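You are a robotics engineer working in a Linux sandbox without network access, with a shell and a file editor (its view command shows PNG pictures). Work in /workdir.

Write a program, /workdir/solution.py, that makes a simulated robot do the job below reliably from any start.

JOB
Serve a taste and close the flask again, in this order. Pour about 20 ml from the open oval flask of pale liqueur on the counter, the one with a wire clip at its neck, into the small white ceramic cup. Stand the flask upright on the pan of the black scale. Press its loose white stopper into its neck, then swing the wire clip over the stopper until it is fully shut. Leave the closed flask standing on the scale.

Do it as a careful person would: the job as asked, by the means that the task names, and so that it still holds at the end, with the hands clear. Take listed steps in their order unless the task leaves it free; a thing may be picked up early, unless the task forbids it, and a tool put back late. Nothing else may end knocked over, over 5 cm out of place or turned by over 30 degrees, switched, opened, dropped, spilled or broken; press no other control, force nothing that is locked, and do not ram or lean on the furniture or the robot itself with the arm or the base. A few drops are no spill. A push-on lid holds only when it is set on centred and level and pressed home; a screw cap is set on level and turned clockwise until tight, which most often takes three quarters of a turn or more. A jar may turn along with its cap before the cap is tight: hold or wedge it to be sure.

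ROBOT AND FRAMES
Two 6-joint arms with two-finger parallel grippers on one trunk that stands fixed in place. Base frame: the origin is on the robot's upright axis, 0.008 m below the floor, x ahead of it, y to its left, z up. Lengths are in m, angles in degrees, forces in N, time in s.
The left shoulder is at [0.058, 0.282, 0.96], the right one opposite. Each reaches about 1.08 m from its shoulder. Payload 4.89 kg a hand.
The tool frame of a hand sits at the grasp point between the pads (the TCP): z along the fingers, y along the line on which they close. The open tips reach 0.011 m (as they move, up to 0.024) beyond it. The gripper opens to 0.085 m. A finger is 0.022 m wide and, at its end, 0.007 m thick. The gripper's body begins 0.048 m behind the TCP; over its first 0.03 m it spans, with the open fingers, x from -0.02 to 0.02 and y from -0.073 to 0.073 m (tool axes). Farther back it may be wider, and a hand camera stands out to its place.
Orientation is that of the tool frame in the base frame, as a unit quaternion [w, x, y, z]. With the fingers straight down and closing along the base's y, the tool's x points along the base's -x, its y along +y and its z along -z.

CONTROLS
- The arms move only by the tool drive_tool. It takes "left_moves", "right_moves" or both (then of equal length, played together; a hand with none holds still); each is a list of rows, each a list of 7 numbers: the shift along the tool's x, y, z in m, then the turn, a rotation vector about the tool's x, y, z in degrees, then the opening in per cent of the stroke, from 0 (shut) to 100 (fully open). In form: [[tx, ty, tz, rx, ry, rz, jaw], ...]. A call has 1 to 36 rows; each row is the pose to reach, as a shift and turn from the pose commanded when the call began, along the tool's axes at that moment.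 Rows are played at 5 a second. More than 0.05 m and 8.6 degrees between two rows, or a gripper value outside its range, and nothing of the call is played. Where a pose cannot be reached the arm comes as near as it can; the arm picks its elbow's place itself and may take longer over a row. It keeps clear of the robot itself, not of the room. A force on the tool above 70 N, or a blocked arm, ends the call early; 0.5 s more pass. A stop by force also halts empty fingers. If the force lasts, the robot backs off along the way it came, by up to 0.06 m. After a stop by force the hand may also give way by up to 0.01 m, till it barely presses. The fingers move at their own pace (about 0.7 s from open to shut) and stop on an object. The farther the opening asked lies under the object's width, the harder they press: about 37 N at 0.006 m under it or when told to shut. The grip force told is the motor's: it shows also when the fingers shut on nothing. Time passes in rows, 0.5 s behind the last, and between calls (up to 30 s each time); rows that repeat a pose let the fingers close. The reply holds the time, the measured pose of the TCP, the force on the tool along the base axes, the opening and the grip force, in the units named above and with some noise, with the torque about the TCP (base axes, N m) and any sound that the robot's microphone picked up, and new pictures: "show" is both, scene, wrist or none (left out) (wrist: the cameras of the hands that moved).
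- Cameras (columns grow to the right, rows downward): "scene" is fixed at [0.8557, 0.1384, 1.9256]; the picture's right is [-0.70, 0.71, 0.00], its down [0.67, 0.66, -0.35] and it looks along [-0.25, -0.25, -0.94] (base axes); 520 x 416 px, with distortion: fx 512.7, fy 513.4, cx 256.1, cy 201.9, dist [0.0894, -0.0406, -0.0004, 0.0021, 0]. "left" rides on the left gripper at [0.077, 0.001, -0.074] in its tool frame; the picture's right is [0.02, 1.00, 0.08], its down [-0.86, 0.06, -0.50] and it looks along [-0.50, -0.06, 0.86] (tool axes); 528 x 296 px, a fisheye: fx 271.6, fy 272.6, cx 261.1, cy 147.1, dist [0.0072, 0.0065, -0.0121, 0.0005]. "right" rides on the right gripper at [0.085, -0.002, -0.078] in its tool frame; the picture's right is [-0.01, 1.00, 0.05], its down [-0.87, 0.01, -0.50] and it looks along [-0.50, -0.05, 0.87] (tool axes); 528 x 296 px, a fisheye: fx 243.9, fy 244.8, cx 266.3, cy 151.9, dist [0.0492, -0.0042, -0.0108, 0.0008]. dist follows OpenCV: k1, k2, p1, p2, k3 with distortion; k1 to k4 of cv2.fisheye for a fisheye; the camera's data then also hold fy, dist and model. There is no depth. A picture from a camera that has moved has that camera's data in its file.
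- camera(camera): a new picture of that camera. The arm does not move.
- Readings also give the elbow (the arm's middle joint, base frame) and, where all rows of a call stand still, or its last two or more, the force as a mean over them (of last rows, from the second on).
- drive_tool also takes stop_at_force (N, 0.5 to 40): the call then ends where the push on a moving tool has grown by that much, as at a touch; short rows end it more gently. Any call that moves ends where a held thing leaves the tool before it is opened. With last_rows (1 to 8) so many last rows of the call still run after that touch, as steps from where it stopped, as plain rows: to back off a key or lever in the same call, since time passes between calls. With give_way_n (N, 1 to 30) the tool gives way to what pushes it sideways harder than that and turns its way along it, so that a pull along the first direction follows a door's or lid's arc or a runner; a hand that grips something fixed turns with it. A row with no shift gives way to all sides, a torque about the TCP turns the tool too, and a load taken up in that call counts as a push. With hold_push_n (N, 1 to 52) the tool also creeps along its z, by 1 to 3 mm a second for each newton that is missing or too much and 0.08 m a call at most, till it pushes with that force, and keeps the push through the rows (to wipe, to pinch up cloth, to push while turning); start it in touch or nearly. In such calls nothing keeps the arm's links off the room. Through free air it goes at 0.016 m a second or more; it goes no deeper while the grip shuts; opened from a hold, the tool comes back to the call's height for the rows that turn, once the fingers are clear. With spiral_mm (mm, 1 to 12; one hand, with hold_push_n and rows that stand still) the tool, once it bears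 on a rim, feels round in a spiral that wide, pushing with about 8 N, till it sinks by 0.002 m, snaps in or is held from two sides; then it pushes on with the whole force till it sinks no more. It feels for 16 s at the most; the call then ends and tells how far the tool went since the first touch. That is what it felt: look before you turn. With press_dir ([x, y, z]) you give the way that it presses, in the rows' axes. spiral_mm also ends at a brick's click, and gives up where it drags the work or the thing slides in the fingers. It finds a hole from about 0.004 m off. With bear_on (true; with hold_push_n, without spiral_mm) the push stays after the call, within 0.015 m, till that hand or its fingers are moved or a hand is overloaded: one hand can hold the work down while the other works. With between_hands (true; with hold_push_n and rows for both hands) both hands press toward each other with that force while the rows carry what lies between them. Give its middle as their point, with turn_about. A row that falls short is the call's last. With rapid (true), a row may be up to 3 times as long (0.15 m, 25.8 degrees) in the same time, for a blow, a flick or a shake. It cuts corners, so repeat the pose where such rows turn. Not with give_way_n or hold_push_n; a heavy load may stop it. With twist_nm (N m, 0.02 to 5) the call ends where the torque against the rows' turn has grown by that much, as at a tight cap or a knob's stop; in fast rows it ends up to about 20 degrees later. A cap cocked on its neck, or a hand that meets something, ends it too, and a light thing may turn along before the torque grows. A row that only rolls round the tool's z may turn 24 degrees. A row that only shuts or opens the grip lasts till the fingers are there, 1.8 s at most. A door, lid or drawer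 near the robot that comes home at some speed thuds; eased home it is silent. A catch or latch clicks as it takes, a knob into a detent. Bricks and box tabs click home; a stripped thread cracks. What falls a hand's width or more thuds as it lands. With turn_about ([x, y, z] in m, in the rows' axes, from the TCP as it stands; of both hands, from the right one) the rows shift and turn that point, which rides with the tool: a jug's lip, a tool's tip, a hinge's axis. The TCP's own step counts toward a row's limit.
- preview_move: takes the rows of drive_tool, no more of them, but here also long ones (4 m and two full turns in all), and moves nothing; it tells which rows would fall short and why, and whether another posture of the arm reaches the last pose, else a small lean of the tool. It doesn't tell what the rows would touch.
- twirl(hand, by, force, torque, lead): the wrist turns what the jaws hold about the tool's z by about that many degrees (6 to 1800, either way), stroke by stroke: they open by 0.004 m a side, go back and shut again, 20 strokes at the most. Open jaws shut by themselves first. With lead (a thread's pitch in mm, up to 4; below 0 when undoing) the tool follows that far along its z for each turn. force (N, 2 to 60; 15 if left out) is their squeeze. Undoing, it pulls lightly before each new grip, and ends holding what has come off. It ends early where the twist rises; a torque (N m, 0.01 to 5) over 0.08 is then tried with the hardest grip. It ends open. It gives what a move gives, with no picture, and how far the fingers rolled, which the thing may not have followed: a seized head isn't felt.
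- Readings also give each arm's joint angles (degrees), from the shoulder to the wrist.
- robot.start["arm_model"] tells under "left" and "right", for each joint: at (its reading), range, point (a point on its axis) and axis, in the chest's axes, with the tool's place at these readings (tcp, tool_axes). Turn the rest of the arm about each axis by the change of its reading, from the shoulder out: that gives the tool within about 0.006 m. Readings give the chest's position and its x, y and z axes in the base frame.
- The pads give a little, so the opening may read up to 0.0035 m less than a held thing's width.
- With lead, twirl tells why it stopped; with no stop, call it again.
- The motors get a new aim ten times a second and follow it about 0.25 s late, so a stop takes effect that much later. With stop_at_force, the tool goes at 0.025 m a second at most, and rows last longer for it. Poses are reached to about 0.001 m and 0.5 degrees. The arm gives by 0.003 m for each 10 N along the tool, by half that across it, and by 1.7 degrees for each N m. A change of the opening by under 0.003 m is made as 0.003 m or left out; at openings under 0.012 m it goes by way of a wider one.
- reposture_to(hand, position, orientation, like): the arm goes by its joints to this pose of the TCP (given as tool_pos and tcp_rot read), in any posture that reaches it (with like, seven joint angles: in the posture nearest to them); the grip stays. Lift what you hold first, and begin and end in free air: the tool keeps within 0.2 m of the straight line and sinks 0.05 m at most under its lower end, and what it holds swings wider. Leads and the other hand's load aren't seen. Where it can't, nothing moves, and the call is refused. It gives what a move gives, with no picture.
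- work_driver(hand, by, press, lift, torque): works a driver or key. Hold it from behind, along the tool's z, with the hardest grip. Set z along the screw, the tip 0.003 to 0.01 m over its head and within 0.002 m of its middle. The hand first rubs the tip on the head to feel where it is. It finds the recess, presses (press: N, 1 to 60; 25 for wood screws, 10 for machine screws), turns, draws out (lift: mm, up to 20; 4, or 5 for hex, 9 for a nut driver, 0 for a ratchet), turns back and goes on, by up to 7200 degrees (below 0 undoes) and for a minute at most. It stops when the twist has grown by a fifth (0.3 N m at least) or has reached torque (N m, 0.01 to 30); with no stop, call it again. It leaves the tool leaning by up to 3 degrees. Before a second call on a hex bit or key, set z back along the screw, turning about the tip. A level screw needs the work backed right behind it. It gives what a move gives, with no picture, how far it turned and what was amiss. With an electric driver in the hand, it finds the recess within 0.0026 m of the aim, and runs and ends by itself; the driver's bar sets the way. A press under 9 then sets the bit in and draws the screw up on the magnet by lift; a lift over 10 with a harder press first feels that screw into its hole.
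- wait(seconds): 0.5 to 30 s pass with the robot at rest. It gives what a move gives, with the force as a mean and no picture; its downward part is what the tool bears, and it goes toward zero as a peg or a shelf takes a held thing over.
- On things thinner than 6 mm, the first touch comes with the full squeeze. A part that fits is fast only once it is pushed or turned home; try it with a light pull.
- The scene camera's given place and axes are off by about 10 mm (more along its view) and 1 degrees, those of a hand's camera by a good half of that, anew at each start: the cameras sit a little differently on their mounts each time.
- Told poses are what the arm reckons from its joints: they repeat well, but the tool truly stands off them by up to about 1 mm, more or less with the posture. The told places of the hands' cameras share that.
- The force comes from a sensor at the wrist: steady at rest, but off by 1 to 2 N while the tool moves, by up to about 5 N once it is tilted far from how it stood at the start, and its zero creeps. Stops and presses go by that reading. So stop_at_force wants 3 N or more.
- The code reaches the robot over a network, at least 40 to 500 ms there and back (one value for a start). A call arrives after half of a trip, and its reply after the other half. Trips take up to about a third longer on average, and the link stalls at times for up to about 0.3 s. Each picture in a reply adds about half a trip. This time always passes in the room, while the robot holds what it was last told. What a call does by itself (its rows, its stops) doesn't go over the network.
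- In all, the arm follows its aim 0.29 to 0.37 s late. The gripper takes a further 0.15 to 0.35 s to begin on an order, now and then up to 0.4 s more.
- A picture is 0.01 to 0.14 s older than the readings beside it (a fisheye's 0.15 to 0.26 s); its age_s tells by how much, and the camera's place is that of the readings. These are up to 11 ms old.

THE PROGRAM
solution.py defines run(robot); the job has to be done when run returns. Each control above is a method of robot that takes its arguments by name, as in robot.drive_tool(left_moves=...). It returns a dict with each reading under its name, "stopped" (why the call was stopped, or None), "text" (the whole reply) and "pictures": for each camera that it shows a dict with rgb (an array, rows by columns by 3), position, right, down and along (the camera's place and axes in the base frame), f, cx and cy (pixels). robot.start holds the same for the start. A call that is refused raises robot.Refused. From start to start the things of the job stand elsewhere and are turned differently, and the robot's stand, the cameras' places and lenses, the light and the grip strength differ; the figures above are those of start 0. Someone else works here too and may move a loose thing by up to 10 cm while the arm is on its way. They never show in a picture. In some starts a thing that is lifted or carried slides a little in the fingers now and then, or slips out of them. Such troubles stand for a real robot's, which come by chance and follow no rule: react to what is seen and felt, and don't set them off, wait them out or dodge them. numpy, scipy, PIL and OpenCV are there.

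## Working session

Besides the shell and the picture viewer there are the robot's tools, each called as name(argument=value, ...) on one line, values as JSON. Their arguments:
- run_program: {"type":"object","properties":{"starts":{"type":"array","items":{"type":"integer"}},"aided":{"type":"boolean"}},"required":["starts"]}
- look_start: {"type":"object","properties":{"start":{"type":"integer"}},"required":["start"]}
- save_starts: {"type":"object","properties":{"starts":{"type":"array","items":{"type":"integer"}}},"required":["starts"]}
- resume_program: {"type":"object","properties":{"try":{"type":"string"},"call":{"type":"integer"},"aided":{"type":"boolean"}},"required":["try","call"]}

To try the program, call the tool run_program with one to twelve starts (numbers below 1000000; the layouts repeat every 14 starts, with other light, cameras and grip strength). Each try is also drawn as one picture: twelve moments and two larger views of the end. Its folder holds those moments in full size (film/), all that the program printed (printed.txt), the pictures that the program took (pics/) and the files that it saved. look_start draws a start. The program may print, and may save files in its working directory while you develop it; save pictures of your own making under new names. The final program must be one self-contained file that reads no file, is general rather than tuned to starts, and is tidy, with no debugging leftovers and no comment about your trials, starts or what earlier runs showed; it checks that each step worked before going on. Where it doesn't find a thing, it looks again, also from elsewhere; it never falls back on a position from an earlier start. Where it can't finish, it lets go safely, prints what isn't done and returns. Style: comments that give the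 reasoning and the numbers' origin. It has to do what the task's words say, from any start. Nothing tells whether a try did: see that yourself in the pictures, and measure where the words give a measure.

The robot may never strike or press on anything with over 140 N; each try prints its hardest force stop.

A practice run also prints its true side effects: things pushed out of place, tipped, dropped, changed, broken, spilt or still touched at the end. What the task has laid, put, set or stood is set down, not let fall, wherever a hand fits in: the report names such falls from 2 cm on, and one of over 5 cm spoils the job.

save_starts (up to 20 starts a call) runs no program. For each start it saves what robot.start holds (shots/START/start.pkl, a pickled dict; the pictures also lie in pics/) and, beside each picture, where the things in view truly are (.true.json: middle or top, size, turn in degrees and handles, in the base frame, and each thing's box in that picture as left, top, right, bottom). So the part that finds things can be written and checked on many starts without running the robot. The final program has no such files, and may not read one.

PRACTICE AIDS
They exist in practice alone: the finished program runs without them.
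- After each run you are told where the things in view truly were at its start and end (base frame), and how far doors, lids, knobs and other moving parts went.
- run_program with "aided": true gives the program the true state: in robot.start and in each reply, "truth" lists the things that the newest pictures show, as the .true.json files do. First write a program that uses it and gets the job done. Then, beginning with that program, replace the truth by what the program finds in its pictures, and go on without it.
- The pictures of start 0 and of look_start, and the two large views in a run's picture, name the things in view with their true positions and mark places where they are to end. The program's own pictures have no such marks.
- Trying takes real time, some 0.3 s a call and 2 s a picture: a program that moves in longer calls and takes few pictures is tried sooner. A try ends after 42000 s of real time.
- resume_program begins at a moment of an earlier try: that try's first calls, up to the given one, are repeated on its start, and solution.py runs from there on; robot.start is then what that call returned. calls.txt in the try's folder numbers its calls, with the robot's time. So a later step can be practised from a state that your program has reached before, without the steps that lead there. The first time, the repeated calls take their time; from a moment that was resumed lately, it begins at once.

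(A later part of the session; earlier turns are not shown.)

```bash
cd /workdir && ls && ls dev && wc -l src/*.py && cat src/10_head.py src/20_arm.py
```

```text
__pycache__
dev
pics
runs
shots
solution.py
src
src_bak2
src_bak3
src_bak4
start0
base.py
brief.py
build.sh
calls.py
e1.py
e2.py
e3.py
e4.py
e5.py
e6.py
e7.py
ed.py
lint.py
load.py
mk_track.py
mont.py
rec.py
t1.py
t2.py
t3.py
t4.py
t5.py
t6.py
t7.py
t8.py
t_cal.py
t_clip.py
t_fake.py
t_fits.py
t_level.py
t_lie.py
t_moved.py
t_pale.py
t_plan.py
t_pour.py
t_pour2.py
t_press.py
t_press2.py
t_slip.py
t_spill.py
t_survey.py
t_swing.py
t_track.py
t_track2.py
t_w.py
t_why.py
trk.py
x_fork.py
x_fork2.py
x_full.py
x_lie.py
x_move.py
x_neck.py
x_push.py
x_spit.py
x_survey.py
x_sw.py
x_weigh.py
  105 src/10_head.py
  206 src/20_arm.py
  171 src/30_view.py
  320 src/40_things.py
  215 src/50_room.py
  326 src/60_plan.py
  469 src/70_job.py
 1812 total
"""Serve a 20 ml taste from the clip-top flask, stand the flask on the scale and close it.

1. Both hands photograph the counter. The pictures calibrate the camera mounts, give the
   counter's height and show where flask, cup, stopper, scale and other things stand.
2. One hand rolls the flask over the cup while the other hand's camera reads the level in it.
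3. The flask is stood on the pan and let go.
4. The left hand steadies the flask, which tips at a touch. The right hand presses the stopper
   in till it snaps, swings the clip up and presses it home till it clicks.

Lengths are in m, angles in degrees, forces in N. A pose is a 4 x 4 matrix in the base frame.
"""
import functools
import itertools
import math
from collections import namedtuple
from contextlib import contextmanager, suppress
from types import SimpleNamespace

import cv2
import numpy as np
from scipy import ndimage
from scipy.optimize import least_squares
from scipy.spatial.distance import cdist
from scipy.spatial.transform import Rotation

X, Y, UP = np.eye(3)


class Trouble(Exception):
    """A step cannot be done; the text says why."""


def best_of(rated):
    """The choice with the highest merit among pairs of merit and choice; None if there is none."""
    return max(rated, key=lambda pair: pair[0], default=(0, None))[1]


# ------------------------------------------------------------------------------------ geometry

def unit(v):
    return v / np.maximum(np.linalg.norm(v, axis=-1, keepdims=True), 1e-12)


def heading(yaw):
    return np.array([math.cos(math.radians(yaw)), math.sin(math.radians(yaw)), 0.0])


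def yaw_of(v):
    return math.degrees(math.atan2(v[1], v[0]))


def make_pose(place=(0, 0, 0), rotation=(0, 0, 0)):
    """Pose from a place and a rotation vector in degrees."""
    pose = np.eye(4)
    pose[:3, :3] = cv2.Rodrigues(np.radians(np.asarray(rotation, float)))[0]
    pose[:3, 3] = place
    return pose


def apply(pose, points):
    return np.asarray(points) @ pose[:3, :3].T + pose[:3, 3]


def shifted(pose, by):
    return make_pose(by) @ pose


def step_between(a, b):
    """Shift and rotation vector that lead from pose a to pose b, along a's axes."""
    step = np.linalg.inv(a) @ b
    return step[:3, 3], Rotation.from_matrix(step[:3, :3]).as_rotvec(degrees=True)


def apart(a, b):
    """Distance and angle between two poses."""
    return tuple(float(np.linalg.norm(v)) for v in step_between(a, b))


def tool_pose(place, yaw, pitch):
    """Fingers towards `yaw` and `pitch` below level, closing level, the camera on top."""
    along = heading(yaw) * math.cos(math.radians(pitch)) - UP * math.sin(math.radians(pitch))
    closing = heading(yaw - 90)
    pose = make_pose(place)
    pose[:3, :3] = np.column_stack([np.cross(closing, along), closing, along])
    return pose


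def backed(pose, distance):
    """The tool pose drawn back along its fingers."""
    return pose @ make_pose((0, 0, -distance))


def eased(rows):
    """Shares of a way, soft at both ends, none farther than 1/rows from the one before."""
    count = max(1, math.ceil(rows * math.pi / 2))
    return (1 - np.cos(np.pi * np.arange(1, count + 1) / count)) / 2


def straight(a, b, pace):
    """One pose per row along the line from a to b, at most `pace` (m, degrees) apart."""
    shift, turn = step_between(a, b)
    rows = max(np.linalg.norm(shift) / pace[0], np.linalg.norm(turn) / pace[1])
    return [a @ make_pose(shift * share, turn * share) for share in eased(rows)]


# ---------------------------------------------------------------------------------------- arms

# Links, read off robot.start["arm_model"]: upper arm, forearm, the wrist's offset from the
# arm's plane, the link between the last two joints, and from the last joint to the TCP.
UPPER, FORE, OFFSET, WRIST, HAND = 0.425, 0.392, 0.134, 0.100, 0.242
SHOULDER = np.array([0.06, 0.42, 0.96])          # the left one; the right one is its mirror image
# The joints' ranges, cut where the elbow would meet the trunk (2nd) and the hand the wrist (5th).
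JOINT_LOW = np.array([-170, -47, 2, -66, -152, -175])
JOINT_HIGH = np.array([170, 112, 164, 273, 152, 175])
STROKE, FINGER_WIDTH = 0.085, 0.022
TIP = 0.023                                      # finger tips beyond the TCP when nearly shut

# Most that one row moves and turns (the limits are 0.05 m and 8.6 degrees).
BRISK, CALM, SLOW = (0.044, 7.5), (0.022, 4.5), (0.008, 2.5)
NOTHING = np.zeros((0, 4))                       # an empty set of spheres


def hand_spheres(gap):
    """Spheres (x, y, z, radius) that cover a hand, in its tool frame. The camera's is the last."""
    tip = TIP - 0.012 * (gap / STROKE) ** 2      # the tips draw back as the fingers open
    half = gap / 2
    finger = [(0.005, half + 0.005, tip - 0.007, 0.008), (-0.005, half + 0.005, tip - 0.007, 0.008),
              (0, half + 0.008, tip - 0.02, 0.013), (0, half + 0.01, tip - 0.036, 0.015),
              (0, half + 0.016, tip - 0.054, 0.02), (0, 0.044 + gap / 10, -0.066, 0.022)]
    body = [(0, 0, z, 0.052) for z in np.linspace(-0.1, -0.27, 6)] + [(0.087, 0, -0.092, 0.03)]
    return np.array(finger + [(x, -y, z, r) for x, y, z, r in finger] + body)


def placed(pose, spheres):
    return np.column_stack([apply(pose, spheres[:, :3]), spheres[:, 3]])


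def gap_between(a, b):
    """Least distance between two sets of spheres."""
    return float((cdist(a[:, :3], b[:, :3]) - a[:, None, 3] - b[None, :, 3]).min(initial=1.0))


def unblocked(eye, points, spheres):
    """Which points have none of the spheres between them and the eye."""
    ways, centres = unit(points - eye)[..., None, :], spheres[:, :3] - eye
    beyond = (centres * ways).sum(axis=-1) > np.linalg.norm(points - eye, axis=-1)[..., None]
    return (beyond | (np.linalg.norm(np.cross(centres, ways), axis=-1) > spheres[:, 3])).all(axis=-1)


class Arm:
    """One arm: its newest readings, its geometry and its plain moves.

    The wrist has two postures. 'Flipped' (fifth joint below 0) keeps the wrist above a level
    hand, as a grip from the side needs; the other one reaches farther with the fingers down.
    """

    def __init__(self, robot, side, readings):
        self.robot, self.side, self.readings = robot, side, readings
        self.sign = 1 if side == "right" else -1
        self.shoulder = SHOULDER * (1, -self.sign, 1)
        self.opening = STROKE                    # the opening asked for
        self.load = NOTHING                      # spheres round what it holds, in the tool frame
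        self.barred = np.zeros((0, 6))           # joint angles at which it has fallen short
        # Beside the trunk and short of the counter, at the height where the hands start.
        self.home = tool_pose((0.48, -0.32 * self.sign, 1.2), 25 * self.sign, 25)

    def read(self, name):
        return np.array(self.readings[f"{self.side}_{name}"])

    @property
    def pose(self):
        pose = make_pose(self.read("tool_pos"))
        pose[:3, :3] = Rotation.from_quat(np.roll(self.read("tcp_rot"), -1)).as_matrix()
        return pose

    @property
    def joints(self):
        return np.delete(self.read("joint angles"), 2)      # the third reading is a dummy

    @property
    def flipped(self):
        return bool(self.joints[4] < 0)

    @property
    def gap(self):
        return float(self.read("finger_gap"))

    def solve(self, pose, flipped):
        """Joint angles for a tool pose with the elbow up, or None where it is out of reach."""
        along = pose[:3, 2]
        wrist = pose[:3, 3] - HAND * along - self.shoulder
        radius = math.hypot(wrist[0], wrist[1])
        if radius < 1.2 * OFFSET:
            return None
        pan = yaw_of(wrist) - math.degrees(math.asin(self.sign * OFFSET / radius))
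        ahead, left = heading(pan), heading(pan + 90)
        link = unit(ahead * along[2] - UP * (along @ ahead)) * (1 if flipped else -1)
        far, high = (wrist - WRIST * link) @ ahead, (wrist - WRIST * link)[2]
        cosine = (far ** 2 + high ** 2 - UPPER ** 2 - FORE ** 2) / (2 * UPPER * FORE)
        if abs(cosine) > 1:
            return None
        elbow = math.acos(cosine)
        lift = math.atan2(far, high) - math.atan2(FORE * math.sin(elbow), UPPER + FORE * cosine)
        bend = lift + elbow + math.pi / 2 - math.atan2(link @ ahead, link[2])
        swing = math.acos(np.clip(self.sign * along @ left, -1, 1)) * (-1 if flipped else 1)
        roll = self.sign * math.atan2(link @ pose[:3, 1], -link @ pose[:3, 0])
        joints = np.degrees([math.radians(self.sign * pan), lift, elbow, bend, swing, roll])
        joints[3] = (joints[3] + 76) % 360 - 76              # its range is -66 to 273
        return joints

    def chain(self, joints):
        """Tool pose at these joint angles, and spheres that cover the arm's links."""
        lift, elbow, bend, swing, roll = np.radians(joints[1:])
        ahead, left = heading(self.sign * joints[0]), heading(self.sign * joints[0] + 90)
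        upper, fore, link = (ahead * math.sin(a) + UP * math.cos(a) for a in
                             (lift, lift + elbow, lift + elbow + math.pi / 2 - bend))
        aside = self.sign * OFFSET * left
        knee = self.shoulder + UPPER * upper
        end = knee + FORE * fore
        along = self.sign * left * math.cos(swing) - np.cross(link, left) * math.sin(swing)
        across = -link * math.cos(roll) - self.sign * np.cross(along, link) * math.sin(roll)
        pose = make_pose(end + aside + WRIST * link + HAND * along)
        pose[:3, :3] = np.column_stack([across, np.cross(along, across), along])
        spheres = [(*(knee + aside - 0.1 * k * upper), 0.07) for k in range(3)]
        spheres += [(*(end - 0.065 * k * fore), 0.056) for k in range(7)]
        spheres += [(*(end + share * aside), 0.054) for share in (-0.2, 0.5)]
        spheres += [(*(end + aside + length * link), 0.054) for length in (-0.025, 0.02, 0.06)]
        return pose, np.array(spheres)

    def spheres(self, joints=None, gap=None, load=None):
        """Spheres round links, hand and load; what is left out is taken as it is now."""
        pose, links = self.chain(self.joints if joints is None else joints)
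        carried = [hand_spheres(self.gap if gap is None else gap),
                   self.load if load is None else load]
        return np.vstack([links, placed(pose, np.vstack(carried))])

    @staticmethod
    def leeway(joints):
        """Degrees left to the nearest joint limit, to a straight elbow or a straight wrist."""
        if joints is None:
            return -90.0
        return float(min((joints - JOINT_LOW).min(), (JOINT_HIGH - joints).min(),
                         (joints[2] - 12) / 2, abs(joints[4]) - 8))

    def swing(self, a, b, pace):
        """Like straight(), but with all joints turning evenly, which gets round their limits."""
        first, last = self.solve(a, self.flipped), self.solve(b, self.flipped)
        if first is None or last is None:
            return straight(a, b, pace)
        poses = [self.chain(joints)[0] for joints in np.linspace(first, last, 11)]
        rows = 11 * max(max(np.divide(apart(*pair), pace)) for pair in zip(poses, poses[1:]))
        return [self.chain(first + (last - first) * share)[0] for share in eased(rows)]

    def note(self, reply):
        self.readings.update(reply)
        self.readings["sounds so far"] += f" {reply.get('heard') or ''}"
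        return reply

    def times_heard(self, sound):
        return self.readings["sounds so far"].count(sound)

    def row(self, shift=(0, 0, 0), turn=(0, 0, 0)):
        return [float(v) for v in (*shift, *turn, 100 * self.opening / STROKE)]

    def drive(self, rows, **options):
        return self.note(self.robot.drive_tool(**{f"{self.side}_moves": rows}, **options))

    def follow(self, poses, aim=None, **options):
        """Play poses as rows. With stop_at_force, tells whether the hand touched something;
        without, any stop is a Trouble.

        Rows count from the commanded pose. Where that is known, `aim` gives it, which is
        steadier than the reading by up to half a degree."""
        while poses:
            here = self.pose if aim is None else aim
            rows = [self.row(*step_between(here, pose)) for pose in poses[:36]]
            stopped, played = self.drive(rows, **options)["stopped"], len(rows)
            if stopped and "left the tool" in stopped and not len(self.load):
                # The fingers have only come free of something that both touched.
                played = 1 + np.argmin([apart(self.pose, pose)[0] for pose in poses[:36]])
            elif stopped and "stop_at_force" in options:
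                return True
            elif stopped:
                raise Trouble(f"a move of the {self.side} hand ended early ({stopped})")
            poses, aim = poses[played:], None
        return False

    def move(self, pose, pace=CALM, **options):
        # The last pose is repeated: the arm lags by 0.37 s and a picture is up to 0.26 s old.
        return self.follow(straight(self.pose, pose, pace) + [pose], **options)

    def nudge(self, by, pace=SLOW, **options):
        return self.move(shifted(self.pose, by), pace, **options)

    def grip(self, opening):
        self.opening = opening
        self.drive([self.row()] * 3)
        return self.gap

    def force(self):
        """The force on the tool at rest, as a mean."""
        self.note(self.robot.wait(seconds=0.6))
        return self.read("mean force")

    def reposture(self, pose, flipped):
        quaternion = np.roll(Rotation.from_matrix(pose[:3, :3]).as_quat(), 1)
        self.note(self.robot.reposture_to(
            hand=self.side, position=pose[:3, 3].tolist(), orientation=quaternion.tolist(),
            like=np.insert(self.solve(pose, flipped), 2, 0).tolist()))
```

```bash
cd /workdir && cat src/70_job.py | head -420
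```

```text
# ------------------------------------------------------------------------------------- the job

TASTE = 20.0                                     # ml
ENOUGH = TASTE - 0.6                             # one more dip would add about 2 ml
TRIES = 8                                        # for each step


class Job:
    """The steps. Each one checks its result; after a Trouble and recover() it can begin again."""

    def __init__(self, robot):
        self.room = Room(robot)
        self.left, self.right = self.room.arms
        self.grip = None                         # on the flask, while it is carried
        self.stopper = None                      # in the tool frame, while it is carried
        self.bearer = self.right                 # the hand that carries it
        self.poured = 0.0                        # ml, as last read
        self.last_dip = 0.0                      # the tilt at which pouring left off
        self.taken = {}                          # by arm: what it carries, as that stood before

    @staticmethod
    def clasp(arm, width, name, opening=0.0):
        """Shut the fingers on a thing, the last bit from near by so as not to knock it."""
        arm.grip(width + 0.009)
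        too_wide = arm.grip(opening) - width
        if not -0.005 < too_wide < 0.003 or arm.read("grip_force") < 3:   # the pads give 3.5 mm
            arm.grip(width + 0.02)
            raise Trouble(f"the fingers didn't get hold of the {name}")

    # ---- the flask

    def hold_flask_for(self, purpose):
        """Get the flask into a grip for which `purpose` has a plan, and return that plan."""
        for _ in range(3):
            if not self.grip:
                self.lift_flask(choose_grip(self.room, purpose))
            now = (self.room, self.grip, self.grip.arm.pose)
            merit, plan = purpose(*now)
            if merit:
                return plan
            merit, rest = plan_rest(purpose, *now)
            self.set_flask_down(rest if merit else self.taken[self.grip.arm].pose)
        raise Trouble("the flask can't be gripped as needed")

    def lift_flask(self, grip):
        room, arm = self.room, grip.arm
        arm.grip(GRIP_OPENING)
        room.travel(arm, approach(holding(grip, room.things["flask"].pose), 1), grip.flipped)
        for share in (0.55, 0):
            room.confirm("flask", room.looks(arm))
            arm.move(approach(holding(grip, room.things["flask"].pose), share))
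        self.clasp(arm, grip.width, "flask")
        self.grip, self.taken[arm] = grip, room.things.pop("flask")
        arm.load = grip.flask.spheres()
        arm.nudge(UP * LIFT)
        self.inspect_grip()
        if apart(grip.flask.pose, self.grip.flask.pose)[0] > 0.03:       # the pads are off its flat
            self.lower_flask(self.taken[arm].pose)
            raise Trouble("the flask slid too far in the fingers")

    def track_flask(self, views, height):
        """Note how the flask now sits between the pads, along which it can slide and turn; most
        of all its axis at this height. Returns by how much it has turned."""
        tool = self.grip.arm.pose
        thought = self.grip.flask.at(tool @ self.grip.flask.pose)
        closing = np.abs(self.grip.flask.pose[1, :3]).round()           # along the flask's axes
        spans = (*(0.008 * (1 - closing)), *(8 * closing), 0)
        downhill, guesses = -thought.pose[2, :3] * (1 - closing), []
        for slide, turn in itertools.product(np.arange(-1, 5) * 0.012, range(-24, 25, 12)):
            guess = thought.changed([*(slide * downhill), *(turn * closing), 0])
            guess = fit(guess, views, spans, rounds=(1,))
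            # Most often it hasn't moved. A wrong guess has about half the proof of a right one.
            guesses.append((guess.proof * (0.85 if slide or turn else 1), guess))
        seen = fit(best_of(guesses), views, spans)
        if not seen.shows:
            raise Trouble("the flask can't be seen in the fingers")
        turn = apart(thought.pose, seen.pose)[1]
        if turn < 4:                             # glass and liqueur show two outlines, 3 mm apart
            slide = seen.spot(UP * height) - thought.spot(UP * height)
            seen, turn = thought.at(shifted(thought.pose, slide)), 0.0
        self.grip = self.grip._replace(flask=seen.at(np.linalg.inv(tool) @ seen.pose))
        self.grip.arm.load = self.grip.flask.spheres()
        return turn

    def inspect_grip(self):
        """Look at the upright flask with the other hand, to know where its foot is."""
        room, arm = self.room, self.grip.arm
        views = room.look_round(room.other(arm), apply(arm.pose, self.grip.flask.spot(UP * 0.1)), 2)
        self.track_flask(views, 0)
        return views

    def set_flask_down(self, pose):
        room, arm = self.room, self.grip.arm
        room.travel(room.other(arm), room.other(arm).home)
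        room.travel(arm, lifted(self.grip, pose))
        room.confirm("scale", self.inspect_grip())
        self.lower_flask(pose)

    def lower_flask(self, pose):
        room, arm, tool = self.room, self.grip.arm, holding(self.grip, pose)
        # Down till the surface has taken over the flask's weight of 3 N, at last at 5 mm a second.
        heights = [*np.arange(arm.pose[2, 3] - tool[2, 3], 0.012, -0.003),
                   *np.arange(0.012, -0.015, -0.001)]
        arm.move(shifted(tool, UP * heights[0]), SLOW)
        if not arm.follow([shifted(tool, UP * height) for height in heights], stop_at_force=4):
            arm.nudge(UP * LIFT)
            raise Trouble("the flask met no surface to stand on")
        arm.grip(arm.gap + 0.006)                # it settles on its foot, still caged
        arm.grip(GRIP_OPENING)
        room.things["flask"], self.grip, arm.load = self.grip.flask.at(pose), None, NOTHING
        arm.move(approach(arm.pose, 1))
        room.confirm("flask", room.looks(arm))
        room.travel(arm, arm.home)

    # ---- pouring

    def pour(self):
        if self.poured > ENOUGH:
            return
        room = self.room
        pour, lookout = self.hold_flask_for(plan_pour)
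        arm, watcher = self.grip.arm, room.other(self.grip.arm)
        room.travel(watcher, watcher.home)
        room.travel(arm, pour_start(room, self.grip, pour))
        watcher.grip(STROKE)
        room.travel(watcher, lookout.pose, lookout.flipped)
        room.confirm("cup", room.looks(watcher))
        self.poured = 0.0                        # after a trouble, the cup is read afresh
        self.read_cup(room.look(watcher))
        self.fill_cup(pour, watcher)
        self.read_cup(room.look(watcher))
        if self.poured < TASTE - 2:
            raise Trouble(f"the cup holds only about {self.poured:.0f} ml")

    def read_cup(self, view):
        """Note how much the cup holds, and return how much it has gained."""
        cup = self.room.things["cup"]
        seen = fit(cup, [view], (0.004, 0.004, 0, 0, 0, 0, 0))
        # A cup that stands still seems to shift by up to 1 mm; each true mm would cost 2.5 ml.
        if not seen.shows or apart(cup.pose, seen.pose)[0] > 0.0015:
            self.room.miss("cup")
        volume = millilitres(cup, view, placed(self.grip.arm.pose, self.grip.arm.load))
        if volume is None or volume < self.poured - 4:
            raise Trouble("the level in the cup can't be read")
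        gained, self.poured = volume - self.poured, volume
        return gained

    def fill_cup(self, pour, watcher):
        """Dip the flask for a second at a time, and read the level when it has settled.

        A steady dribble would spatter past the cup, and could only be stopped as fast as the
        network allows. As measured, a dip of d degrees past the first drop gives d * d / 4 ml,
        and each 20 ml that are gone put the first drop off by a degree."""
        room, arm = self.room, self.grip.arm

        def tipped(tilt):
            return pour_pose(room, self.grip, pour, tilt)

        dip, aim = max(FIRST_TILT + 6, self.last_dip - 4), tipped(FIRST_TILT)
        arm.move(aim)
        try:
            for _ in range(45):
                views = room.looks(watcher)
                gained = self.read_cup(views[0])
                if self.poured > ENOUGH or dip > LAST_TILT:
                    break
                dip += 2 * (dip < 74 and not self.poured)                # here a degree gives little
                gained = max(gained, 1.0)                                # less may not show
                wanted = np.clip(0.3 * (TASTE - self.poured), 1.6, 4)
                dip += gained / 20 + 2 * (math.sqrt(wanted) - math.sqrt(gained))
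                dip -= min(self.track_flask(views, FLASK_HEIGHT), 2)     # it may tip more now
                rows = straight(aim, tipped(dip - 6), SLOW)
                rows += [tipped(dip - less) for less in (4, 2, 0, 0, 0, 2, 4, 6)]
                # Ripples make a pool look up to 2 ml fuller for about four seconds.
                arm.follow(rows + rows[-1:] * (24 if self.poured else 7), aim)
                aim, self.last_dip = rows[-1], dip
        finally:
            # The lip stays over the cup till the last drop is in.
            arm.move(tipped(min(dip - 24, FIRST_TILT)), SLOW)
            arm.move(pour_start(room, self.grip, pour))

    # ---- onto the scale

    def stand(self):
        """Stand the flask where it can be closed on the pan, unless it stands there already."""
        room = self.room
        if self.grip or not self.on_pan() or Closing(room, room.things["flask"]).margin(room) <= 0:
            self.set_flask_down(self.hold_flask_for(plan_stand))

    def on_pan(self):
        x, y, z = np.abs(step_between(self.room.pan, self.room.things["flask"].pose)[0])
        return max(x, y) < 0.052 and z < 0.008   # the pan's half, less the foot's

    @contextmanager
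    def flask_held(self, height, width):
        """Hold the standing flask with the left hand, or it would tip under the right one's push.

        Gives the poses for closing it, and the right hand's picture from which they are taken."""
        room, arm = self.room, self.left
        self.face_flask(height)
        room.confirm("flask", room.looks(*room.arms))
        flask = room.things["flask"]
        arm.move(Closing(room, flask).hold(height))
        self.clasp(arm, width * flask.size, "flask")
        try:
            view = room.look(self.right, behind=arm)
            flask = fit(flask, [view], (0.004, 0.004, 0, 0, 0, 4, 0))    # the grip may shift it
            if not flask.shows:
                raise Trouble("the flask's neck can't be seen")
            yield Closing(room, flask), view
        finally:
            arm.grip(arm.gap + 0.005)            # it settles on its foot, still caged
            arm.grip(HOLD_OPENING)
            arm.move(backed(arm.pose, 0.08))

    def face_flask(self, height):
        """Bring the open left hand before the flask, and the right one's camera above it."""
        closing = Closing(self.room, self.room.things["flask"])
        self.room.travel(self.right, closing.overlook(), flipped=False)
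        if self.left.opening != HOLD_OPENING:
            self.left.grip(HOLD_OPENING)
        self.room.travel(self.left, backed(closing.hold(height), 0.08), flipped=True)

    # ---- the stopper

    def take_stopper(self):
        """See how the stopper rests, and take it."""
        room, known = self.room, self.room.things["stopper"]
        room.travel(self.left, self.left.home)
        views = room.look_round(self.right, known.spheres()[0, :3], 3, closely=True)
        if len(views) < 4:
            views += room.look_round(self.left, known.spheres()[0, :3], 3, closely=True)
        seen = lie_of(known, views)
        if not seen.shows:
            room.miss("stopper")
        room.things["stopper"] = seen
        arm, room.things["stopper"], grasp = plan_stopper(room)
        arm.grip(STOPPER_OPENING)
        room.travel(arm, backed(room.things["stopper"].pose @ grasp, 0.07), flipped=False)
        for back in (0.03, 0):
            room.confirm("stopper", room.looks(arm))
            arm.move(backed(room.things["stopper"].pose @ grasp, back), SLOW, stop_at_force=5)
        self.clasp(arm, 2 * STOPPER_RADIUS, "stopper")
        seen = self.taken[arm] = room.things.pop("stopper")
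        head = seen.pose @ make_pose(seen.shape.spheres[0, :3], Y * seen.shape.angle)
        self.stopper = Thing(STOPPER, np.linalg.inv(arm.pose) @ backed(head, HEAD_MIDDLE))
        self.bearer, arm.load = arm, self.stopper.spheres()
        arm.move(backed(arm.pose, 0.07), SLOW)

    def lay_stopper(self):
        room, arm = self.room, self.bearer
        place, pose = plan_laying(room, arm, self.stopper)
        room.travel(room.other(arm), room.other(arm).home)
        room.travel(arm, shifted(pose, UP * 0.025))
        arm.move(shifted(pose, UP * -0.002), (0.003, 1), stop_at_force=3)
        arm.grip(STOPPER_OPENING)
        room.things["stopper"] = Thing(STOPPER, make_pose(place))
        self.stopper, arm.load = None, NOTHING
        arm.move(backed(pose, 0.07), SLOW)

    def hold_stopper_upright(self):
        for _ in range(6):                       # from its top onto its side, then onto its plug
            if not self.stopper:
                self.take_stopper()
            if self.bearer is self.right and self.taken[self.right].shape is STOPPER:
                return
            self.lay_stopper()
        raise Trouble("the stopper doesn't stay upright")

    def plug(self):
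        room, arm = self.room, self.right
        self.stand()
        self.hold_stopper_upright()
        with self.flask_held(BODY_HOLD, FLASK_THICKNESS) as (closing, view):
            seen = fit(self.stopper.at(arm.pose @ self.stopper.pose), [view],
                       (0.008, 0, 0.012, 0, 0, 0, 0))                    # it may have slid
            if seen.shows:
                self.stopper = seen.at(np.linalg.inv(arm.pose) @ seen.pose)
            snapped = self.press_stopper(closing.seat(self.stopper.pose))
            if snapped:
                arm.grip(STOPPER_OPENING)
                self.stopper, arm.load = None, NOTHING
                room.things["flask"].shape = flask_shape(plugged=True)
            arm.nudge(UP * 0.03)
        if not snapped:
            self.lay_stopper()                   # it may sit askew in the fingers by now
            raise Trouble("the stopper didn't snap in")

    def press_stopper(self, seat):
        arm, snaps = self.right, self.right.times_heard("snap")
        arm.move(shifted(seat, UP * 0.02), SLOW)
        arm.move(shifted(seat, UP * 0.002), (0.003, 1), stop_at_force=3)
        # The spiral finds the mouth, but doesn't push on a plug that has dropped straight into it.
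        for force, feeling in itertools.product((20, 45), ({"spiral_mm": 4}, {})):
            arm.drive([arm.row()] * 8, hold_push_n=force, press_dir=(-seat[2, :3]).tolist(),
                      **feeling)
            if arm.times_heard("snap") > snaps:  # most often at about 10 N
                return True
        return False

    # ---- the clip

    def clip_angle(self):
        """Look at the plugged flask with both hands, and note the clip's angle that fits best."""
        self.face_flask(BODY_HOLD)
        flask, views = self.room.things["flask"], [self.room.look(arm) for arm in self.room.arms]

        def fitted(angle, slack):
            thing = Thing(flask_shape(True, angle), flask.pose, flask.size)
            thing = fit(thing, views, (slack, slack, 0, 0, 0, 1000 * slack, 0), rounds=(1, 0.4))
            return thing.support, thing

        flask = best_of(fitted(angle, 0.005) for angle in range(0, CLIP_OPEN + 1, 5))
        angle = flask.shape.angle
        # Near level the pictures tell it poorly, and pinching too low does no harm.
        finer = [CLIP_OPEN] if angle >= 60 else range(max(0, angle - 4), angle + 5)
        flask = best_of(fitted(each, 0.001) for each in finer)
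        if not flask.shows:
            self.room.miss("flask")
        self.room.things["flask"] = flask
        return flask.shape.angle

    def swing_clip(self, closing, angle):
        """Pinch the clip by its corners and lead it up its arc till it bears on the stopper."""
        arm, width = self.right, CLIP_WIDTH * closing.flask.size
        arm.grip(width + 0.012)
        above = closing.pinch(angle)
        above[2, 3] = arm.pose[2, 3]
        arm.move(above)
        arm.move(closing.pinch(angle), SLOW, stop_at_force=5)
        free = arm.force()
        # Lightly, since the wires have to turn between the pads.
        self.clasp(arm, width, "clip", opening=width - 0.0027)
        limit = 12                               # their friction alone holds it back with 2 to 12 N
        try:
            while angle > -10:                   # the arms bend, so it lags by a degree per newton
                turn = 8 if angle > 22 else 4
                step = (closing.pinch(angle - turn) - closing.pinch(angle))[:3, 3]
                push = arm.read("force") - free
                against = -push @ unit(step)
                if angle > 22:
                    limit = max(limit, against + 4)
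                if against > limit or np.linalg.norm(push) > 25:
                    break
                arm.nudge(step + 0.00025 * (push + unit(step) * against))    # yield across the arc
                angle -= turn
            arm.nudge(0.0005 * push)             # or the flask would spring back as the pads part
        finally:
            arm.grip(width + 0.012)
            arm.nudge(UP * 0.04)

    def press_clip(self, closing):
        """Press the clip over the stopper till it clicks, which takes up to 50 N. The left hand
        holds against that right under the stopper. Both arms bend, so both advance."""
        left, right, way = self.left, self.right, closing.shutting
        right.grip(FORK_GAP * closing.flask.size)
        right.move(shifted(closing.fork(-0.02), UP * 0.03))
        right.move(closing.fork(-0.02), SLOW, stop_at_force=5)
        free, clicks = right.force(), right.times_heard("click")
        right.move(closing.fork(-0.003), (0.002, 1), stop_at_force=3)

        def advance(step):
            """Move both hands towards each other, and return the force between them."""
            rows = {}
            for arm, sign in ((right, 1), (left, -1)):
                # The push twists the left wrist and pads by 0.2 degrees a mm; turn against it.
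                turn = 200 * step * (arm is left) * np.cross(way, UP)
                row = arm.row(*np.array([sign * step * way, turn]) @ arm.pose[:3, :3])
                rows[f"{arm.side}_moves"] = [row, row]
            right.note(self.room.robot.drive_tool(**rows))
            return (free - right.read("force")) @ way

        for _ in range(26):                      # each step adds about 3.5 N
            if right.times_heard("click") > clicks or advance(0.0015) > 58:
                break
        for _ in range(13):
            if advance(-0.003) < 4:
                break
        right.nudge(-way * 0.008)
        right.nudge(UP * 0.04)
        return right.times_heard("click") > clicks

    def shut_clip(self):
        self.stand()
        angle = self.clip_angle()
        if angle > CLIP_UP:
            with self.flask_held(BODY_HOLD, FLASK_THICKNESS) as (closing, _):
                self.swing_clip(closing, angle)
            angle = self.clip_angle()
        if angle > CLIP_UP:
            raise Trouble("the clip didn't come all the way up")
        # Short of its catch it rests at 5.6 degrees; the pictures tell its angle to about 2.
        if angle <= 2 and self.right.times_heard("click"):       # a weak catch takes in the swing
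            return
        with self.flask_held(LIP_HOLD, 2 * LIP_RADIUS) as (closing, _):
            clicked = self.press_clip(closing)
        if self.clip_angle() > (8 if clicked else 1):
            raise Trouble("the clip didn't click shut")

    # ---- between the steps

    def finish(self):
        """With the hands clear, see that the closed flask still stands on the pan."""
        if not self.on_pan():
            self.stand()
        self.face_flask(BODY_HOLD)
        self.room.confirm("flask", self.room.looks(*self.room.arms))
        for arm in (self.right, self.left):
            self.room.travel(arm, arm.home)

    def recover(self):
        """Note what has slipped out, take the hands home unless they carry the flask, and look
        for whatever is missing."""
        room = self.room
        for arm in (self.right, self.left):
            if len(arm.load) and arm.grip(0) < 0.012:
                thing = self.taken[arm]
                print(f"The {thing.shape.name} has slipped out of the fingers.")
```

```bash
cd /workdir && cat src/70_job.py | tail -n +421
```

```text
                below = make_pose((*arm.pose[:2, 3], room.counter))
                room.things[thing.shape.name] = thing.at(below)
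                room.missing.add(thing.shape.name)
                arm.load = NOTHING
                if thing.shape.name == "stopper":
                    self.stopper = None
                else:
                    self.grip = None
        free = [arm for arm in (self.right, self.left) if not (self.grip and self.grip.arm is arm)]
        for arm in free:
            room.withdraw(arm)
        room.find_missing(free)

    def let_go(self):
        """Set down what is still carried, and take the hands clear."""
        if self.grip:
            pose = self.taken[self.grip.arm].pose
            self.room.travel(self.grip.arm, lifted(self.grip, pose))
            self.lower_flask(pose)
        if self.stopper:
            self.lay_stopper()
        for arm in (self.right, self.left):
            self.room.withdraw(arm)


def succeeds(robot, action):
    try:
        action()
    except (Trouble, robot.Refused) as trouble:
        print(f"Trouble: {trouble}.")
        return False
    return True


def run(robot):
    job = Job(robot)
    steps = [("finding the things", job.room.survey), ("pouring the taste", job.pour),
             ("standing the flask on the scale", job.stand), ("pressing the stopper in", job.plug),
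             ("shutting the clip", job.shut_clip), ("leaving the closed flask", job.finish)]
    for number, (_, step) in enumerate(steps):
        for _ in range(TRIES):
            if succeeds(robot, step):
                break
            succeeds(robot, job.recover)
        else:
            succeeds(robot, job.let_go)
            print("Not done: " + ", ".join(name for name, _ in steps[number:]) + ".")
            return
    print(f"Done: the cup holds about {job.poured:.0f} ml, and the closed flask is on the scale.")
```

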